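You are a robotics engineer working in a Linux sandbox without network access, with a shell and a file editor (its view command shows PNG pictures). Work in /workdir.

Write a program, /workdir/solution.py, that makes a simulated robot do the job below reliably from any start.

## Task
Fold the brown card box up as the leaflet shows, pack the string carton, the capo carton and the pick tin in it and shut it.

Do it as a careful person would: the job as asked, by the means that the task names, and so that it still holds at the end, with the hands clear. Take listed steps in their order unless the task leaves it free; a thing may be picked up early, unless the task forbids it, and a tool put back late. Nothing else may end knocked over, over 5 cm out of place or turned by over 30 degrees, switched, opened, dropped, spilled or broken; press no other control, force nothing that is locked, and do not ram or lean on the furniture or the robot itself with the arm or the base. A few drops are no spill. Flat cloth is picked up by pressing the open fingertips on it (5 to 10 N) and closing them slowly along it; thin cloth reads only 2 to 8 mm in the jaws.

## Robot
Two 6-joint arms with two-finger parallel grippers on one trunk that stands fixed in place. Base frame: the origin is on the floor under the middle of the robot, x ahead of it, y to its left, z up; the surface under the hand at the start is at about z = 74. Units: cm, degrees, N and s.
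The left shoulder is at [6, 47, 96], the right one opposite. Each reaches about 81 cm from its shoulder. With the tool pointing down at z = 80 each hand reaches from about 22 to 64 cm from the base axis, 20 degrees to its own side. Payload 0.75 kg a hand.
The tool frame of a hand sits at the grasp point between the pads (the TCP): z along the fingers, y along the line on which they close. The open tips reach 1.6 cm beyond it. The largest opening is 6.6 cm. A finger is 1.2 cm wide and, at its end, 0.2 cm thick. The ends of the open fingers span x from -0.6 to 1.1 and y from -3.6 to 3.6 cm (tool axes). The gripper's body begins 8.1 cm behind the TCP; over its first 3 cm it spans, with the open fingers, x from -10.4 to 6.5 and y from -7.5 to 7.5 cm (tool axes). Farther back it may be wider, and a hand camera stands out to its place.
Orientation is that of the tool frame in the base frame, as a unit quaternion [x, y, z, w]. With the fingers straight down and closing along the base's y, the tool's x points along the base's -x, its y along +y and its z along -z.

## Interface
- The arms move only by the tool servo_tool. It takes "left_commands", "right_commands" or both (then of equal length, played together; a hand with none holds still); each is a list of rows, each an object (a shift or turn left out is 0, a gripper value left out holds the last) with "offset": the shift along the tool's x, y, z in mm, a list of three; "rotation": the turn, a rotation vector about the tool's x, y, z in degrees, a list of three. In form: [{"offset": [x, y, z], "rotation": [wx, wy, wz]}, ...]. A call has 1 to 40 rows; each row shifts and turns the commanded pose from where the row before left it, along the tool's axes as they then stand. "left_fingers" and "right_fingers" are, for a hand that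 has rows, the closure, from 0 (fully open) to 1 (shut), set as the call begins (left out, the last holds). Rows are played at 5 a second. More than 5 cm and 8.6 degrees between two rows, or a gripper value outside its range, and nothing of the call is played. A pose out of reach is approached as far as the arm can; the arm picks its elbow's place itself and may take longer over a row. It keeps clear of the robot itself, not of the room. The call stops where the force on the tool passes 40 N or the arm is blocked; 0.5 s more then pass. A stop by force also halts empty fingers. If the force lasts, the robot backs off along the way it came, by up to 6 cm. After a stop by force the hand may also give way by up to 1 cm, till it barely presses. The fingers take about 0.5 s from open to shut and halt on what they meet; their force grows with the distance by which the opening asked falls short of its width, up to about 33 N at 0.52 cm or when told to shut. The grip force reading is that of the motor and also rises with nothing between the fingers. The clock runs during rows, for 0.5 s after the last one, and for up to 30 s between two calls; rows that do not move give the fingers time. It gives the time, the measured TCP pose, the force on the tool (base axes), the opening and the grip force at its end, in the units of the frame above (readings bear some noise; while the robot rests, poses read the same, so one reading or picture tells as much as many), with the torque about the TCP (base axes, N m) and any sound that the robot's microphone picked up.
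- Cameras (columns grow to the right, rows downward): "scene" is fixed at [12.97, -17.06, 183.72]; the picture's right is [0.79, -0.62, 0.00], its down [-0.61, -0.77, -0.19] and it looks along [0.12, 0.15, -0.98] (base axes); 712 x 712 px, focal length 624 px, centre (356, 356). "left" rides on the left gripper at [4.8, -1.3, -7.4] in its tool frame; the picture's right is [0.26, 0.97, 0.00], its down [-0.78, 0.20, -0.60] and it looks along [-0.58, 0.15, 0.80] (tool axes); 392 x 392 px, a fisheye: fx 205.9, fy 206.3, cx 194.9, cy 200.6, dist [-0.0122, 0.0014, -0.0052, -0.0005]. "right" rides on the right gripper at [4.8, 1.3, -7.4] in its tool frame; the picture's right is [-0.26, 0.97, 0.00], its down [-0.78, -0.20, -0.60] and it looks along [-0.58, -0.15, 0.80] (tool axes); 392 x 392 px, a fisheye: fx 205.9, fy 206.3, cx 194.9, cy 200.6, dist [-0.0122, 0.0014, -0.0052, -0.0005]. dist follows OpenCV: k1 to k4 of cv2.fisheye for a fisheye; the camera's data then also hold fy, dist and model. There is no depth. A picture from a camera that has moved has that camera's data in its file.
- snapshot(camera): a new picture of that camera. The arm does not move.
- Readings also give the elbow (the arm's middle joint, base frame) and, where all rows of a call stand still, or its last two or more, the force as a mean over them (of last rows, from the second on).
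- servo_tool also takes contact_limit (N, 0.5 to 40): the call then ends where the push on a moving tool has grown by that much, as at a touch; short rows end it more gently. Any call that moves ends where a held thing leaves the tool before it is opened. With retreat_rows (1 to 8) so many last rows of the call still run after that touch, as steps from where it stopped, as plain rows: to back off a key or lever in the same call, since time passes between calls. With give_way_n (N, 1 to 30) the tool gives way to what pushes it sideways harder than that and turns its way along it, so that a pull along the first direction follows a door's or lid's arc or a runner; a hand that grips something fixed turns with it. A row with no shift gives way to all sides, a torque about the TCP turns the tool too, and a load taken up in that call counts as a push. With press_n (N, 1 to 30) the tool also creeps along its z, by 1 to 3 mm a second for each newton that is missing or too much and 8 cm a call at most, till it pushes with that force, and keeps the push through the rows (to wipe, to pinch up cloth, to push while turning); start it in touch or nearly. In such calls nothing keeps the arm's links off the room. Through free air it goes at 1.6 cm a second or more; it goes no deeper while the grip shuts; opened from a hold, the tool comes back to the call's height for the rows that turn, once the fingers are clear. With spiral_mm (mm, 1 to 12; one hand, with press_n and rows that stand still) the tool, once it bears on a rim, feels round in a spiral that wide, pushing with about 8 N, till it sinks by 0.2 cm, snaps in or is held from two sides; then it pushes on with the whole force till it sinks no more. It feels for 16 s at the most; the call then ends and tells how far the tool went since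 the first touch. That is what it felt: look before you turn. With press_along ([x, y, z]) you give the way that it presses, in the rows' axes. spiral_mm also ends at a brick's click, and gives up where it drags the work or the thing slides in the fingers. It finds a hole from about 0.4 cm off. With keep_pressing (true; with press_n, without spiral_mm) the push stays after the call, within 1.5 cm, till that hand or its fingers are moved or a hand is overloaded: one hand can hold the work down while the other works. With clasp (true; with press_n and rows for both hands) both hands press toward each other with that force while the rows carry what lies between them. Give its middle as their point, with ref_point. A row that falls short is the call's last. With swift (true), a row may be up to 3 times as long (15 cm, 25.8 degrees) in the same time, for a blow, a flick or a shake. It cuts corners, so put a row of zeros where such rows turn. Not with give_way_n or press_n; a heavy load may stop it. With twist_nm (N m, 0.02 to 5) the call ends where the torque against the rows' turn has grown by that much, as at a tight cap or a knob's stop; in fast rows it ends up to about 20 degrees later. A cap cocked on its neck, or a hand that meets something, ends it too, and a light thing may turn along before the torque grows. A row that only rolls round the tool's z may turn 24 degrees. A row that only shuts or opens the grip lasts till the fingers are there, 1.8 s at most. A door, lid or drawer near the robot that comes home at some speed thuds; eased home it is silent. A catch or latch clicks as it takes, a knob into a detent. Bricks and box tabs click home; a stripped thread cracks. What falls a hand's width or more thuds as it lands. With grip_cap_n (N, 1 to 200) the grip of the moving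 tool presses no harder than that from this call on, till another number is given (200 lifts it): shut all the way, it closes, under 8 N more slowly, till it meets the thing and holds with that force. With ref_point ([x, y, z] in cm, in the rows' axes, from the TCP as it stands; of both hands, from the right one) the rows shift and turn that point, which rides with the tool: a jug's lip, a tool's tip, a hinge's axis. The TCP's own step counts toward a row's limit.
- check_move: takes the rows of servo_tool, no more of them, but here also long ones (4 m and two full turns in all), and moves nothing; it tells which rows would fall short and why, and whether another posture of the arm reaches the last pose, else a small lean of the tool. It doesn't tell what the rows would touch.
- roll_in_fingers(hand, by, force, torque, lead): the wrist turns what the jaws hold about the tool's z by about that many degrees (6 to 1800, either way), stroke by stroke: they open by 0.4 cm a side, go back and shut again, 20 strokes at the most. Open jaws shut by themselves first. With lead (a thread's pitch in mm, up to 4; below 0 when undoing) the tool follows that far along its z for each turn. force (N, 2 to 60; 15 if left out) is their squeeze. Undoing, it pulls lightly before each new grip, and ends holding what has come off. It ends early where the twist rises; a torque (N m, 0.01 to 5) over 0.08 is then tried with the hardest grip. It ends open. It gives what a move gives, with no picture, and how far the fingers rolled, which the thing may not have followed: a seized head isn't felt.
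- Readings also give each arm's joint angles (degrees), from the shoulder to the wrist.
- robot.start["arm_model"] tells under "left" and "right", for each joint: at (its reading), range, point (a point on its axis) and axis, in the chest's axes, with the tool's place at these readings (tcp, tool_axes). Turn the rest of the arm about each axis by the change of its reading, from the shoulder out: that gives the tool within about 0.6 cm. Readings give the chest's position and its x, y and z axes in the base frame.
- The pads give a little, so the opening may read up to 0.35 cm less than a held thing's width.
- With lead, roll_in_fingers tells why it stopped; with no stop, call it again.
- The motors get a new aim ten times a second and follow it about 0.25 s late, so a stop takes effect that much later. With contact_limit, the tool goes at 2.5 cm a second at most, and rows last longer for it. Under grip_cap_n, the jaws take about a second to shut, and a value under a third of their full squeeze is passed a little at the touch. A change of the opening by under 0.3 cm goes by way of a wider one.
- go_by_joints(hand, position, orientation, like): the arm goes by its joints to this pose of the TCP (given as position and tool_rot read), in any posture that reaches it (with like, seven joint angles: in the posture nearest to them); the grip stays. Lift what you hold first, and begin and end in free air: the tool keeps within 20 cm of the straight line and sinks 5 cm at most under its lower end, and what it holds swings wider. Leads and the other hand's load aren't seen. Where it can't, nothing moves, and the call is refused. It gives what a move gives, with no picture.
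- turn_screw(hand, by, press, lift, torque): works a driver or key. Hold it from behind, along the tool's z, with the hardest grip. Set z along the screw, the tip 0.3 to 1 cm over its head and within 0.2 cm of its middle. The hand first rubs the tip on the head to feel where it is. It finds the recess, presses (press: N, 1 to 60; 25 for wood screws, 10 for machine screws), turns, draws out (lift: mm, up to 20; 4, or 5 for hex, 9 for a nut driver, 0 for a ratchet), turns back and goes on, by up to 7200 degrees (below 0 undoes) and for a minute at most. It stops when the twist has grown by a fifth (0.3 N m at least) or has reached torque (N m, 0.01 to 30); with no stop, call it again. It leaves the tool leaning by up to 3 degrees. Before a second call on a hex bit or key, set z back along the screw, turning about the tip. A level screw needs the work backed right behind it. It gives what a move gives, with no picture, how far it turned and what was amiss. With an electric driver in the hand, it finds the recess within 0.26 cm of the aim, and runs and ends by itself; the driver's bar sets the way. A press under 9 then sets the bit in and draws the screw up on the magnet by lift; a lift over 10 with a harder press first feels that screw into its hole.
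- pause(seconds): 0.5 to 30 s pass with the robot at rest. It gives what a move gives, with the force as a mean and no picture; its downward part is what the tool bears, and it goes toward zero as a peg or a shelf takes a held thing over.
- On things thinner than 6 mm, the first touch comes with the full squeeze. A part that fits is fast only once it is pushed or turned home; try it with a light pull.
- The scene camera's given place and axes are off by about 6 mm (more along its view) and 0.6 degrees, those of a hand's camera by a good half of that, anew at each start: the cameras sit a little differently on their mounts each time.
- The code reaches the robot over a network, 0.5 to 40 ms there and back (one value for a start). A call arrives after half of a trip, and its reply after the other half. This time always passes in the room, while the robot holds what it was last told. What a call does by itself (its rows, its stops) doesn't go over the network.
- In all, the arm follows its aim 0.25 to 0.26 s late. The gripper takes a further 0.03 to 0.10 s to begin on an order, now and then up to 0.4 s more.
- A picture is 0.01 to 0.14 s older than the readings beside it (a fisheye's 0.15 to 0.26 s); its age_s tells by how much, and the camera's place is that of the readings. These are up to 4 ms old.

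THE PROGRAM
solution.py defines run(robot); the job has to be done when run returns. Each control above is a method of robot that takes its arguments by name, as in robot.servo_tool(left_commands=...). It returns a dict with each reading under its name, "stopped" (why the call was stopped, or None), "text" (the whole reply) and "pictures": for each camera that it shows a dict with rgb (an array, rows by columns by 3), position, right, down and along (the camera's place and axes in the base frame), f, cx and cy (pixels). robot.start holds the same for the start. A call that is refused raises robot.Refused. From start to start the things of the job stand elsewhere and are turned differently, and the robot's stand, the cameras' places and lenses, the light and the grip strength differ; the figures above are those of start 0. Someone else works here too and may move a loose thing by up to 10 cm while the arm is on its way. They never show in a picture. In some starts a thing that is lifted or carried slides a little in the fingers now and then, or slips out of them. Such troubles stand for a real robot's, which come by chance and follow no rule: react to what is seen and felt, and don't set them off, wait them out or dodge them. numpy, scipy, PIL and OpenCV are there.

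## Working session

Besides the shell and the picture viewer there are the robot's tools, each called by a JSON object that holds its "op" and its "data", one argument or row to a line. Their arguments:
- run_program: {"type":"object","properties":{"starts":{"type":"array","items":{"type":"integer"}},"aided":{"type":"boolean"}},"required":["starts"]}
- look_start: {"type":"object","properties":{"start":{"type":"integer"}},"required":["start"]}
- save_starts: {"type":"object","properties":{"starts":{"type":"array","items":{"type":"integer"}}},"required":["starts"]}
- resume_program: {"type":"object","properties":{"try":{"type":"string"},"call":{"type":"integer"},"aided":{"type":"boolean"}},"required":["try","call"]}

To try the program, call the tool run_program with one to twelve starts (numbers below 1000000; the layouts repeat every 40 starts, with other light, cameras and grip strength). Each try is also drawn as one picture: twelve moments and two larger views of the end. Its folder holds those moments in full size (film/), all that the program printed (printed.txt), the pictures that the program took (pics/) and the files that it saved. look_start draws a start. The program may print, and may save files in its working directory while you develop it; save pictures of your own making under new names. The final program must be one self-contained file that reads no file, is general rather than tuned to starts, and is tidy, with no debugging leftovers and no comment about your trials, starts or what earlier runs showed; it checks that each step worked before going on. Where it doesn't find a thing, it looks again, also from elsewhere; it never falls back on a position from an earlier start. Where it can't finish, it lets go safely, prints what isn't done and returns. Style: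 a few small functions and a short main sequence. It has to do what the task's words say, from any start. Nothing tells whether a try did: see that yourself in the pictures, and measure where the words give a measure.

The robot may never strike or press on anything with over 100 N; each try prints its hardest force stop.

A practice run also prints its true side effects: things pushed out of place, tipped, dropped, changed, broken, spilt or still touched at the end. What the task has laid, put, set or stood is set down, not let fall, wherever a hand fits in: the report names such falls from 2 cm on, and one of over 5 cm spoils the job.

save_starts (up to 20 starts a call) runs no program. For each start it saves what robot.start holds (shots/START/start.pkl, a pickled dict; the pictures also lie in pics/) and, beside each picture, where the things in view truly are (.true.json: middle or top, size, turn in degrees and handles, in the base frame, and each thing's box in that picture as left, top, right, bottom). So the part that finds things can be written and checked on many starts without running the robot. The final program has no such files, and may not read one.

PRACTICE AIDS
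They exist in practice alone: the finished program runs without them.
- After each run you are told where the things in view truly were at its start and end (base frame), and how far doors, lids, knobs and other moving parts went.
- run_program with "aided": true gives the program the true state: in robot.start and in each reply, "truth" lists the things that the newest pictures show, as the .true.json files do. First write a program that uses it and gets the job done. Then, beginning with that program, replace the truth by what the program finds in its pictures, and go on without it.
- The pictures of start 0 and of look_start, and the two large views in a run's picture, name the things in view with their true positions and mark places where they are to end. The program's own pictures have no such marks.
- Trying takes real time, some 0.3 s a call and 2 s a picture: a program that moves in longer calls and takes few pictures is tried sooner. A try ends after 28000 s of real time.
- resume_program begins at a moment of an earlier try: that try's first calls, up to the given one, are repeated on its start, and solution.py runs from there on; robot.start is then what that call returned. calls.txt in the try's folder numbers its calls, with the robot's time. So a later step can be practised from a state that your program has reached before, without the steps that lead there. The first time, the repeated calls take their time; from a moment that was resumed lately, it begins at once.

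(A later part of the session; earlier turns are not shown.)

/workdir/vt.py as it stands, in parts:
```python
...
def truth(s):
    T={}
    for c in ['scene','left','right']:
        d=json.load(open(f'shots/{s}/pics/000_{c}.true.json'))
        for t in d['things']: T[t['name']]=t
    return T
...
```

```bash
cd /workdir && ls && cat kin.py model.py dev.py
```

```text
cal21.pkl
dev.py
e2.py
e3.py
e4.py
e5.py
e6.py
e7.py
kin.py
model.py
pics
runs
sheet.py
shots
solution.py
start0
t1.py
t2.py
t3.py
t4.py
t5.py
t6.py
t7.py
t8.py
t9.py
v
vt.py
import numpy as np
from scipy.spatial.transform import Rotation as Rot

SIGN = {"left": 1.0, "right": -1.0}


def rx(a):
    c, s = np.cos(np.radians(a)), np.sin(np.radians(a))
    return np.array([[1, 0, 0], [0, c, -s], [0, s, c]])


def ry(a):
    c, s = np.cos(np.radians(a)), np.sin(np.radians(a))
    return np.array([[c, 0, s], [0, 1, 0], [-s, 0, c]])


def rz(a):
    c, s = np.cos(np.radians(a)), np.sin(np.radians(a))
    return np.array([[c, -s, 0], [s, c, 0], [0, 0, 1]])


def frame(R=np.eye(3), p=(0, 0, 0)):
    T = np.eye(4)
    T[:3, :3], T[:3, 3] = R, p
    return T


def unit(v):
    v = np.asarray(v, float)
    return v / np.linalg.norm(v)


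def rotvec(R):
    return Rot.from_matrix(R).as_rotvec(degrees=True)


def turn(v):
    return Rot.from_rotvec(v, degrees=True).as_matrix()


def forward(side, q):
    s = SIGN[side]
    base = rz(-s * q[0])
    R = base @ ry(q[1] + q[2]) @ rz(-s * q[3]) @ ry(q[4]) @ rz(-s * q[5])
    wrist = base @ (ry(q[1]) @ [6, 0, 30] + ry(q[1] + q[2]) @ [0, 0, 30])
    return frame(R, np.array([6, 47 * s, 96]) + wrist + 20 * R[:, 2])


def inverse(side, T):
    s = SIGN[side]
    w = T[:3, 3] - 20 * T[:3, 2] - [6, 47 * s, 96]
    az = np.degrees(np.arctan2(w[1], w[0]))
    d, upper = np.linalg.norm(w), np.hypot(6, 30)
    a = np.degrees(np.arccos(np.clip((upper ** 2 + d * d - 900) / (2 * upper * d), -1, 1)))
    b = np.degrees(np.arccos(np.clip((900 + d * d - upper ** 2) / (60 * d), -1, 1)))
    lean = np.degrees(np.arctan2(np.hypot(w[0], w[1]), w[2]))
    q2 = lean - a - np.degrees(np.arctan2(6, 30))
    M = (rz(az) @ ry(lean + b)).T @ T[:3, :3]
    return np.array([-s * az, q2, lean + b - q2, -s * np.degrees(np.arctan2(M[1, 2], M[0, 2])),
                     np.degrees(np.arccos(np.clip(M[2, 2], -1, 1))), -s * np.degrees(np.arctan2(M[2, 1], -M[2, 0]))])


def jacobian(side, q):
    T = forward(side, q)
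    J = np.zeros((6, 6))
    for j in range(6):
        U = forward(side, q + 0.01 * np.eye(6)[j])
        J[:3, j] = (U[:3, 3] - T[:3, 3]) / 0.01
        J[3:, j] = rotvec(U[:3, :3] @ T[:3, :3].T) / 0.01
    return J


def read_pose(r, side):
    return frame(Rot.from_quat(r[side + "_tool_rot"]).as_matrix(), r[side + "_position"])


def read_joints(r, side):
    return np.delete(r[side + "_joint angles"], 2)


def tool(z, x):
    z = unit(z)
    y = unit(np.cross(z, x))
    return np.column_stack([np.cross(y, z), y, z])


def between(A, B, u):
    return frame(turn(u * rotvec(B[:3, :3] @ A[:3, :3].T)) @ A[:3, :3], A[:3, 3] + u * (B[:3, 3] - A[:3, 3]))


def gap(A, B):
    return np.linalg.norm(A[:3, 3] - B[:3, 3]), np.linalg.norm(rotvec(A[:3, :3].T @ B[:3, :3]))


def row(A, B):
    return {"offset": list(10 * A[:3, :3].T @ (B[:3, 3] - A[:3, 3])), "rotation": list(rotvec(A[:3, :3].T @ B[:3, :3]))}
import cv2

CARD = 0.28


def mirrored(points):
    return [(x, y) for x, y in points] + [(-x, y) for x, y in points[::-1]]


def blank_panels():
    """name: (parent, point on the hinge, hinge axis, outline), in the flat blank's frame."""
    P = {"base": (None, (0, 0), (1, 0), mirrored([(9.65, -8.65), (9.65, 8.65)])),
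         "front": ("base", (0, -8.65), (-1, 0), mirrored([(9.78, -13.97), (9.78, -8.65)])),
         "top": ("front", (0, -13.97), (-1, 0), mirrored([(9.38, -14.62), (9.38, -13.97)])),
         "inner": ("top", (0, -14.62), (-1, 0), mirrored([(9.1, -19.87), (9.38, -14.62)])),
         "back": ("base", (0, 8.65), (1, 0), mirrored([(9.78, 8.65), (9.78, 13.96)])),
         "lid": ("back", (0, 13.96), (1, 0), mirrored([(9.2, 13.96), (9.2, 30.26)])),
         "flap": ("lid", (0, 30.26), (1, 0), mirrored([(8.8, 30.26), (7.6, 34.75)]))}
    for s, tag in ((1, "+"), (-1, "-")):
        P["side" + tag] = ("base", (9.65 * s, 0), (0, -s), [(9.65 * s, -8.31), (15 * s, -8.31), (15 * s, 8.31), (9.65 * s, 8.31)])
        for e, end in ((-1, "fear"), (1, "bear")):
            ear = [(10.02, 8.31), (14.82, 8.31), (14.82, 12.35), (13.85, 14.3), (10.02, 14.3)]
            P[end + tag] = ("side" + tag, (0, 8.31 * e), (e, 0), [(x * s, y * e) for x, y in ear])
        wing = [(9.2, 14.6), (10.8, 15.3), (12.05, 16.55), (13.05, 18.1), (13.78, 19.7), (13.78, 27.8), (9.2, 29.65)]
        P["wing" + tag] = ("lid", (9.2 * s, 0), (0, -s), [(x * s, y) for x, y in wing])
    return P


PANELS = blank_panels()


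def apply(T, p):
    return np.asarray(p, float) @ T[:3, :3].T + T[:3, 3]


def panel_frames(angles):
    F = {}
    for name, (parent, point, axis, _) in PANELS.items():
        R, c = turn(angles.get(name, 0.0) * np.array([*axis, 0.0])), np.array([*point, 0.0])
        F[name] = (F[parent] if parent else np.eye(4)) @ frame(R, c - R @ c)
    return F


def camera_pose(cam):
    R = np.column_stack([cam["right"], cam["down"], cam["along"]])
    return frame(Rot.from_matrix(R).as_matrix(), cam["position"])


def pixels(cam, p):
    x, y, z = np.moveaxis(p, -1, 0)
    if cam.get("model") == "fisheye":
        r = np.hypot(x, y) + 1e-9
        t, k = np.minimum(np.arctan2(r, z), 1.4), cam["dist"]
        g = t * (1 + k[0] * t ** 2 + k[1] * t ** 4 + k[2] * t ** 6 + k[3] * t ** 8) / r
        return np.stack([cam["cx"] + cam["f"] * g * x, cam["cy"] + cam["fy"] * g * y], -1)
    z = np.maximum(z, 1.0)
    return np.stack([cam["cx"] + cam["f"] * x / z, cam["cy"] + cam["f"] * y / z], -1)


def sample(image, uv):
    uv = np.asarray(uv, np.float32)
    return cv2.remap(image, uv[..., 0], uv[..., 1], cv2.INTER_LINEAR)
import pickle
np.set_printoptions(precision=2,suppress=True,linewidth=200)
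def log(*a):
    with open('log.txt','a') as f: print(*a,file=f)
OFF={'left':np.array([0.5,-0.86,1.07,-0.57,-1.91,-0.53]),'right':np.array([0.65,0.19,-0.08,-1.05,-1.04,3.29])}
SHORT={'right side':'side+','left side':'side-','right front ear':'fear+','left front ear':'fear-','right back ear':'bear+','left back ear':'bear-','front wall':'front','wall top':'top','inner wall':'inner','back wall':'back','lid':'lid','lid flap':'flap','right lid wing':'wing+','left lid wing':'wing-'}
def load(side,q):
    upper,fore=(ry(q[1])@[6,0,30])[0],30*np.sin(np.radians(q[1]+q[2]))
    hand=(rz(SIGN[side]*q[0])@forward(side,q)[:3,2])[0]*6.4
    return np.array([0,hand+1.15*fore+2*upper,hand+1.15*fore,0,0,0])/10
SAG=np.array([0,.13,.27,0,0,0]);F0=np.array([.22,.18,.3,.15,.17,.25]);F1=np.array([0,.075,.045,0,0,0])
class Rig:
    def __init__(s,robot):
        s.robot=robot;s.r=robot.start;s.log=[];s.n=0
        s.cmd={};s.aim={};s.q={};s.dir={};s.bias={}
        for k in SIGN: s.rebase(k)
        s.ang={};s.note(s.r)
    def rebase(s,k):
        q=inverse(k,read_pose(s.r,k));s.q[k]=q;s.dir[k]=np.zeros(6);s.bias[k]=np.zeros(6)
        s.cmd[k]=forward(k,q-SAG*load(k,q));s.aim[k]=s.pose(k)
    def pose(s,k): return forward(k,inverse(k,read_pose(s.r,k))+OFF[k])
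    def note(s,r):
        for t in r.get('truth',[]):
            n=t['name'][15:]
            if n in SHORT: s.ang[SHORT[n]]=t['now']
            if t['name']=='brown card box': s.B=frame(rz(t['yaw']),[*t['centre'][:2],74.14]);s.box=(t['centre'],t['yaw'],t['tilt'])
    def command(s,k,q):
        s.dir[k]=np.clip(s.dir[k]+(q-s.q[k])/0.1,-1,1);s.q[k]=q;g=load(k,q)
        C=forward(k,q-SAG*g+(F0+F1*np.abs(g))*s.dir[k]+s.bias[k]);r=row(s.cmd[k],C);s.cmd[k]=C
        return r
    def send(s,rows,**kw):
        n=len(next(iter(rows.values())))
        for i in range(0,n,40):
            s.r=s.robot.servo_tool(**{k+'_commands':v[i:i+40] for k,v in rows.items()},**kw);s.n+=1
            s.note(s.r)
            if s.r['stopped']:
                log('STOP',s.r['stopped'])
                for k in rows: s.rebase(k)
                break
        s.log.append({'cmd':dict(s.cmd),'aim':dict(s.aim),'r':s.r})
    def settle(s,*sides,tol=0.12,tag=''):
        for it in range(3):
            rows={}
            for k in sides:
                d,a=gap(s.pose(k),s.aim[k])
                if d>tol or a>0.8:
                    q=s.q[k];m=inverse(k,read_pose(s.r,k));s.bias[k]=s.bias[k]+np.clip(0.8*(q-m),-1,1);s.q[k]=m
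                    rows[k]=[s.command(k,q),row(np.eye(4),np.eye(4))]
            if not rows: break
            s.send(rows)
        if tag: s.show(tag+f' settled {it}',sides)
    def go(s,left=None,right=None,step=3,still=0,tag='',**kw):
        tg={k:(v if isinstance(v,list) else [v]) for k,v in (('left',left),('right',right)) if v is not None}
        rows={k:[] for k in tg}
        for i in range(max(map(len,tg.values()))):
            to={k:v[min(i,len(v)-1)] for k,v in tg.items()}
            n=max(1,*(int(np.ceil(max(gap(s.aim[k],T)[0]/step,gap(s.aim[k],T)[1]/min(6,step*4)))) for k,T in to.items()))
            for k,T in to.items():
                for j in range(1,n+1):
                    q=inverse(k,between(s.aim[k],T,j/n))
                    if q[2]<15: log('stretch',k,q)
                    rows[k].append(s.command(k,q-OFF[k]))
                s.aim[k]=T
        for k in rows: rows[k]+=[row(np.eye(4),np.eye(4))]*still
        s.send(rows,**kw)
        if tag: s.show(tag,tg)
    def show(s,tag,sides=SIGN):
        o=f'{s.n} {tag}: '
        for k in sides:
            T=np.linalg.inv(s.B)@s.pose(k)
            o+=f"{k[0]} tip{apply(T,[0,0,1.6])} err{s.B[:3,:3].T@(s.pose(k)[:3,3]-s.aim[k][:3,3])} F{(s.B[:3,:3].T@s.r[k+'_wrist_force']).round(0)} w{s.r[k+'_gripper_width']} "
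        log(o,s.box,{k:round(v) for k,v in s.ang.items() if abs(v)>1},[l for l in s.r['text'].split('\n') if 'sound' in l or 'hear' in l or 'click' in l] or '')
    def snap(s,c='scene'):
        r=s.robot.snapshot(camera=c);s.n+=1;s.note(r);return r['pictures'][c]
def at(B,p,z,x,tip=(0,0,1.6)):
    R=tool(z,x)
    return B@frame(R,np.array(p,float)-R@tip)
def up(T,h): return frame(T[:3,:3],T[:3,3]+[0,0,h])

def about(B,point,axis,a):
    R=turn(a*np.array(axis,float));c=np.array(point,float)
    return B@frame(R,c-R@c)@np.linalg.inv(B)
```

```bash
cd /workdir && cat e6.py; cat vt.py; cat t4.py; cat t5.py; cat sheet.py; ls runs
```

```text
def run(robot):
    g=Rig(robot);B=g.B
    H=at(B,[9,4,0.14],[-0.2,-0.5,-0.8],[0,1,0])
    g.go(right=up(H,6),right_fingers=1)
    g.go(right=up(H,-0.8),step=1,tag='hold');B=g.B
    lean=45
    z=[0,np.sin(np.radians(lean)),-np.cos(np.radians(lean))]
    L=lambda y,h:at(g.B,[12,y,h],z,[1,0,0],(0,3.3,1.6))
    A=lambda a,r:L(-8.31-r*np.cos(np.radians(a)),r*np.sin(np.radians(a)))
    g.go(left=L(-15.3,6),left_fingers=0)
    g.go(left=L(-15.3,1.2),step=1);g.settle('left')
    g.go(left=L(-15.3,-0.2),step=.5,tag=f'lean {lean} down')
    g.go(left=L(-13.2,-.1),step=.3,tag='in')
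    for a in (5,10,15,20,30,40,50,60): g.go(left=A(a,4.9),step=.4,tag=f'arc {a}')
    if g.ang['fear+']<20: return
    g.snap('left')
    g.go(left=A(50,8),step=1,still=3,tag='off')
    g.go(left=A(50,8),step=1,still=20,tag='wait')
    g.go(left=[A(10,8),A(10,4)],step=1,tag='under')
    g.go(left=[A(50,4),A(90,4)],step=1,tag='90');g.snap('left')
    g.go(left=A(25,4),step=1,still=3,tag='off')
    g.go(left=A(25,4),step=1,still=20,tag='wait')
    g.go(left=[A(50,4),A(90,4),A(105,4)],step=1,tag='105');g.snap('left')
    g.go(left=[A(90,4),A(25,4)],step=1,still=3,tag='off')
    g.go(left=A(25,4),step=1,still=20,tag='wait')
    g.go(left=[A(50,4),A(90,4),A(120,4)],step=1,tag='120');g.snap('left')
    g.go(left=[A(90,4),A(25,4)],step=1,still=3,tag='off')
    g.go(left=A(25,4),step=1,still=20,tag='wait')
    g.go(left=[A(50,4),A(90,4),A(120,4)],step=1,still=25,tag='120 held');g.snap('left')
    g.go(left=[A(90,4),A(25,4)],step=1,still=3,tag='off')
    g.go(left=[A(50,4),A(90,4),A(120,4),A(145,4)],step=1,tag='145');g.snap('left')
    g.go(left=[A(120,4),A(90,4),A(25,4)],step=1,still=3,tag='off')
    g.go(left=A(25,4),step=1,still=20,tag='wait')
    for i in range(3):
        robot.pause(seconds=30);g.go(left=A(25,4),tag='30s')
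    g.snap('left')
import json,pickle,numpy as np,cv2
def truth(s):
    T={}
    for c in ['scene','left','right']:
        d=json.load(open(f'shots/{s}/pics/000_{c}.true.json'))
        for t in d['things']: T[t['name']]=t
    return T
def start(s): return pickle.load(open(f'shots/{s}/start.pkl','rb'))
def project(cam,P):
    d=np.asarray(P,float)-np.asarray(cam['position'])
    x=d@np.asarray(cam['right']);y=d@np.asarray(cam['down']);z=d@np.asarray(cam['along'])
    if cam.get('model')=='fisheye':
        r=np.hypot(x,y)+1e-9;th=np.arctan2(r,z);k=cam['dist']
        td=th*(1+k[0]*th**2+k[1]*th**4+k[2]*th**6+k[3]*th**8)
        return np.stack([cam['cx']+cam['f']*td*x/r,cam['cy']+cam['fy']*td*y/r],-1)
    return np.stack([cam['cx']+cam['f']*x/z,cam['cy']+cam['f']*y/z],-1)
def ortho(cam,c,yaw,w,h,res,z=74.3):
    a=np.radians(yaw);u,v=np.meshgrid(np.arange(-w/2,w/2,res),np.arange(-h/2,h/2,res))
    # picture right = box +y ; picture down = box +x
    X=c[0]+v*np.cos(a)-u*np.sin(a);Y=c[1]+v*np.sin(a)+u*np.cos(a)
    p=project(cam,np.stack([X,Y,np.full_like(X,z)],-1)).astype(np.float32)
    return cv2.remap(cam['rgb'],p[...,0],p[...,1],cv2.INTER_CUBIC)
exec(open('kin.py').read());exec(open('model.py').read())
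from vt import truth,start,pickle
from scipy.optimize import least_squares
np.set_printoptions(precision=2,suppress=True,linewidth=200)
# outline samples of the flat blank
pts=[];nrm=[]
polys={n:np.array(v[3],np.float32) for n,v in PANELS.items()}
for n,poly in polys.items():
    c=poly.mean(0)
    for a,b in zip(poly,np.roll(poly,-1,0)):
        l=np.linalg.norm(b-a);d=(b-a)/l;m=np.array([d[1],-d[0]]);m*=np.sign(m@(a-c))
        k=int(l/0.5)
        for u in (np.arange(k)+.5)/max(k,1):
            p=a+u*(b-a);o=p+0.6*m
            if all(cv2.pointPolygonTest(q,(float(o[0]),float(o[1])),False)<0 for q in polys.values()): pts.append(p);nrm.append(m)
pts=np.array(pts);nrm=np.array(nrm)
def fit(cam,X,show=None):
    rgb=cam['rgb'].astype(np.float32)
    f=(rgb[...,0]-rgb[...,2])
    f=cv2.GaussianBlur(f,(0,0),0.7)
    for W in (30,20,12,6,4,3):
        eye=np.linalg.inv(X)[:3,3]
        P=np.c_[pts,np.where(np.sum((eye[:2]-pts)*nrm,1)>0,-CARD/2,CARD/2)];N=np.c_[nrm,0*nrm[:,0]];Tg=np.c_[-nrm[:,1],nrm[:,0],0*nrm[:,0]]
        u=pixels(cam,apply(X,P));t=pixels(cam,apply(X,P+.05*Tg))-u;t/=np.linalg.norm(t,axis=1)[:,None]
        n=np.c_[t[:,1],-t[:,0]];n*=np.sign(np.sum(n*(pixels(cam,apply(X,P+.05*N))-u),1))[:,None]
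        s=np.arange(-W,W+.1,.25)
        pr=sample(f,u[:,None]+n[:,None]*s[None,:,None]);g=pr[:,:-8]-pr[:,8:];s=s[4:-4]
        k=g.argmax(1);ok=(g.max(1)>15)&(np.hypot(*(u-196).T)<205 if cam.get('model') else True)&(u>3).all(1)&(u<rgb.shape[0]-4).all(1)
        m=u+n*s[k][:,None]
        def res(v): return np.sum((pixels(cam,apply(frame(turn(v[:3]),v[3:])@X,P[ok]))-m[ok])*n[ok],1)
        r=least_squares(lambda v:np.r_[res(v),v[:3]/10,v[3:]/1],np.zeros(6),loss='cauchy',f_scale=W/6)
        X=frame(turn(r.x[:3]),r.x[3:])@X
    e=r.fun[:-6]
    if show is not None:
        im=cv2.resize(cam['rgb'],None,fx=2,fy=2)
        for p in pixels(cam,apply(X,P)): cv2.circle(im,(int(2*p[0]+.5),int(2*p[1]+.5)),1,(255,0,0),-1)
        show.append(im)
    return X,(np.abs(e)<1).sum(),np.median(np.abs(e)),(ok,e)
if __name__=='__main__':
  L=pickle.load(open('runs/004_start21/log.pkl','rb'))
  T=truth(21);d=np.array(T['brown card box lid flap']['centre'])-T['brown card box inner wall']['centre']
  B=frame(rz(np.degrees(np.arctan2(d[1],d[0]))-90),[40.1,16.6,74.14])
  show=[];out=[]
  for e in L[4:]:
    for side,cam in e['pics'].items():
        C=camera_pose(cam);X,n,m,_=fit(cam,np.linalg.inv(C)@B,show)
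        Tr=read_pose(e['r'],side);Tt=B@np.linalg.inv(X)@np.linalg.inv(C)@Tr
        q=read_joints(e['r'],side)
        print(side[0],n,round(m,2),'dp',Tt[:3,3]-Tr[:3,3],'dR',rotvec(Tt[:3,:3]@Tr[:3,:3].T),'tool',rotvec(Tr[:3,:3].T@Tt[:3,:3]),'q',q.round(0))
        out.append((side,Tr,Tt,q,n))
  pickle.dump(out,open('cal21.pkl','wb'))
  cv2.imwrite('v/a.png',np.vstack([np.hstack(show[i:i+2]) for i in (0,15)])[...,::-1])
exec(open('kin.py').read())
import pickle
from scipy.optimize import least_squares
np.set_printoptions(precision=2,suppress=True,linewidth=200)
D=pickle.load(open('cal21.pkl','rb'))
L=pickle.load(open('runs/004_start21/log.pkl','rb'))
def grav(side,q):
    # gravity torque per joint from point masses (kg cm)
    def com(q):
        s=SIGN[side];b=rz(-s*q[0]);T=forward(side,q)
        el=b@ry(q[1])@[6,0,30];w=el+b@ry(q[1]+q[2])@[0,0,30]
        return 0.8*el[2]*.7+0.7*(el[2]+w[2])/2+0.8*(w+T[:3,:3]@[-1,0,7])[2]
    return np.array([-(com(q+.01*e)-com(q))/np.radians(.01) for e in np.eye(6)])/10
for side in SIGN:
  d=[x for x in D if x[0]==side and x[4]>100]
  for mode in ('off','off+cam','off+cam+flex','off+cam+flex+play','tcp'):
    def res(v,raw=False):
        r=[]
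        for _,Tr,Tt,q,n in d:
            q=inverse(side,Tr);g=grav(side,q);dq=v[:6].copy()
            if 'flex' in mode: dq+=v[12:18]*g
            if 'play' in mode: dq+=v[18:24]*np.tanh(g/0.05)
            T=forward(side,q+dq)
            if 'cam' in mode: T=T@frame(turn(v[6:9]),v[9:12])
            if mode=='tcp': T=Tr@frame(turn(v[6:9]),v[9:12]);T=frame(turn(v[:3])@T[:3,:3],T[:3,3]+v[3:6])
            r.append(np.r_[(T[:3,3]-Tt[:3,3])/.1,rotvec(T[:3,:3]@Tt[:3,:3].T)/.3])
        r=np.array(r)
        if raw: return r*[.1,.1,.1,.3,.3,.3]
        return np.r_[r.ravel(),v[:6]/3,v[6:9]/(.4 if mode!='tcp' else 5),v[9:12]/.35,v[12:]/2]
    r=least_squares(res,np.zeros(24),loss='soft_l1')
    print(side,mode,'rms',np.sqrt((res(r.x,True)**2).mean(0)),'\n   ',r.x[:6],r.x[6:12],r.x[12:18],r.x[18:])
print(grav('left',d[0][3]))
import sys,glob,cv2,numpy as np,os
# usage: sheet.py [run] pattern cols crop(x0,y0,x1,y1 or -) scale
run,pat,cols,crop,sc=sys.argv[1:6]
if run=='-': run=sorted(glob.glob('runs/*'))[-1]
else: run=glob.glob(f'runs/{run}*')[0]
fs=[f for f in sorted(glob.glob(f'{run}/{pat}.png')) if '/000_' not in f]
if len(sys.argv)>6: fs=eval('fs'+sys.argv[6])
ims=[]
for f in fs:
    im=cv2.imread(f)
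    if crop!='-' and im.shape[0]>400: x0,y0,x1,y1=map(int,crop.split(','));im=im[y0:y1,x0:x1]
    im=cv2.resize(im,None,fx=float(sc),fy=float(sc),interpolation=cv2.INTER_AREA if float(sc)<1 else cv2.INTER_CUBIC)
    if ims and im.shape!=ims[0].shape:
        k=min(ims[0].shape[0]/im.shape[0],ims[0].shape[1]/im.shape[1]);t=cv2.resize(im,None,fx=k,fy=k)[:ims[0].shape[0],:ims[0].shape[1]];im=np.zeros_like(ims[0]);im[:t.shape[0],:t.shape[1]]=t
    cv2.putText(im,os.path.basename(f)[:-4],(4,16),0,0.55,(0,255,255),2);ims.append(im)
c=int(cols)
while len(ims)%c: ims.append(np.zeros_like(ims[0]))
cv2.imwrite('v/a.png',np.vstack([np.hstack(ims[i:i+c]) for i in range(0,len(ims),c)]))
003_start32
004_start21
005_start21
006_start21
007_start21
008_start21
009_start21
010_start21
011_start21
012_start21
```

View /workdir/start0/pics/000_scene.png

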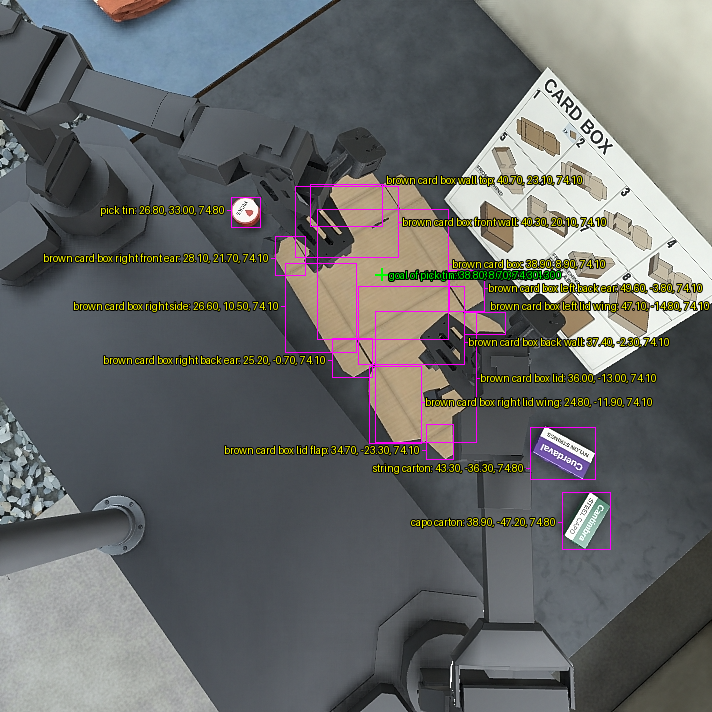

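```bash
cd /workdir && ls v pics runs/012_start21 runs/012_start21/film; python3 -c "
from vt import *
import json
for k,t in truth(21).items(): print(t)
"
```

```text
pics:

runs/012_start21:
calls.txt
film
film.png
log.txt
pics
printed.txt
solution.py

runs/012_start21/film:
00_0s.png
01_12s.png
02_24s.png
03_37s.png
04_50s.png
05_72s.png
06_131s.png
07_148s.png
08_204s.png
09_243s.png
10_306s.png
11_337s.png

v:
a.png
b.png
leaf.png
sc0.png
sc12.png
sc16.png
sc4.png
sc8.png
{'name': 'brown card box', 'centre': [40.1, 16.6, 74.1], 'size': [19.3, 17.3, 0.3], 'yaw': 164.0, 'tilt': 0, 'foot_top_z': [74.0, 74.3], 'box': [274, 32, 407, 173]}
{'name': 'string carton', 'centre': [37.9, -32.8, 74.8], 'size': [9.5, 5.0, 1.7], 'yaw': -96.0, 'tilt': 0, 'foot_top_z': [74.0, 75.7], 'box': [47, 153, 100, 192]}
{'name': 'brown card box inside', 'top': [40.0, 16.4, 74.3], 'size': [16.6, 13.6], 'yaw': 164.0}
{'name': 'capo carton', 'centre': [52.4, -17.4, 74.8], 'size': [8.5, 4.0, 1.7], 'yaw': -3.0, 'tilt': 0, 'foot_top_z': [74.0, 75.7], 'box': [159, 193, 192, 235]}
{'name': 'pick tin', 'centre': [42.3, 43.7, 74.8], 'size': [5.2, 5.2, 1.7], 'yaw': 119.0, 'tilt': 0, 'foot_top_z': [74.0, 75.7]}
{'name': 'brown card box lid', 'centre': [33.8, -4.7, 74.1], 'moves': 'turns', 'axis': [-0.96, 0.28, 0.0], 'pivot': [36.1, 3.2, 74.1], 'now': 0.0, 'shut_open': [90.0, 0.0], 'box': [144, 31, 299, 158]}
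{'name': 'brown card box lid flap', 'centre': [30.9, -14.6, 74.1], 'handles': [[30.5, -16.0, 74.1]], 'moves': 'turns', 'axis': [-0.96, 0.28, 0.0], 'pivot': [31.6, -12.5, 74.1], 'now': 0.0, 'shut_open': [90.0, 0.0], 'box': [110, 35, 171, 153]}
{'name': 'brown card box left lid wing', 'centre': [44.6, -8.2, 74.1], 'handles': [[45.8, -9.8, 74.1]], 'moves': 'turns', 'axis': [-0.28, -0.96, 0.0], 'pivot': [42.7, -7.3, 74.1], 'now': 0.0, 'shut_open': [90.0, 0.0], 'box': [169, 153, 264, 179]}
{'name': 'brown card box wall top', 'centre': [44.1, 30.3, 74.1], 'moves': 'turns', 'axis': [0.96, -0.28, 0.0], 'pivot': [44.0, 30.0, 74.1], 'now': -0.0, 'shut_open': [90.0, 0.0], 'box': [352, 59, 418, 174]}
{'name': 'brown card box front wall', 'centre': [43.2, 27.4, 74.1], 'moves': 'turns', 'axis': [0.96, -0.28, 0.0], 'pivot': [42.5, 24.9, 74.1], 'now': -0.0, 'shut_open': [90.0, 0.0], 'box': [335, 50, 418, 175]}
{'name': 'brown card box inner wall', 'centre': [44.9, 33.1, 74.1], 'handles': [[45.4, 34.9, 74.1]], 'moves': 'turns', 'axis': [0.96, -0.28, 0.0], 'pivot': [44.2, 30.6, 74.1], 'now': -0.0, 'shut_open': [90.0, 0.0], 'box': [354, 60, 421, 175]}
{'name': 'brown card box right lid wing', 'centre': [22.9, -1.8, 74.1], 'handles': [[21.0, -2.6, 74.1]], 'moves': 'turns', 'axis': [0.28, 0.96, 0.0], 'pivot': [25.0, -2.1, 74.1], 'now': 0.0, 'shut_open': [90.0, 0.0], 'box': [162, 3, 275, 39]}
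{'name': 'brown card box back wall', 'centre': [36.9, 5.7, 74.1], 'moves': 'turns', 'axis': [-0.96, 0.28, 0.0], 'pivot': [37.6, 8.3, 74.1], 'now': -0.0, 'shut_open': [90.0, 0.0], 'box': [252, 30, 337, 157]}
{'name': 'brown card box right front ear', 'centre': [31.4, 30.8, 74.1], 'handles': [[32.4, 32.9, 74.1]], 'moves': 'turns', 'axis': [0.96, -0.28, 0.0], 'pivot': [30.5, 28.0, 74.1], 'now': -0.0, 'shut_open': [90.0, 0.0], 'box': [367, 40, 401, 85]}
{'name': 'brown card box left front ear', 'centre': [55.0, 23.9, 74.1], 'handles': [[54.6, 26.4, 74.1]], 'moves': 'turns', 'axis': [0.96, -0.28, 0.0], 'pivot': [54.3, 21.1, 74.1], 'now': -0.0, 'shut_open': [90.0, 0.0], 'box': [361, 165, 378, 174]}
{'name': 'brown card box left back ear', 'centre': [48.7, 2.3, 74.1], 'handles': [[47.1, 0.4, 74.1]], 'moves': 'turns', 'axis': [-0.96, 0.28, 0.0], 'pivot': [49.6, 5.1, 74.1], 'now': 0.0, 'shut_open': [90.0, 0.0], 'box': [260, 163, 273, 183]}
```

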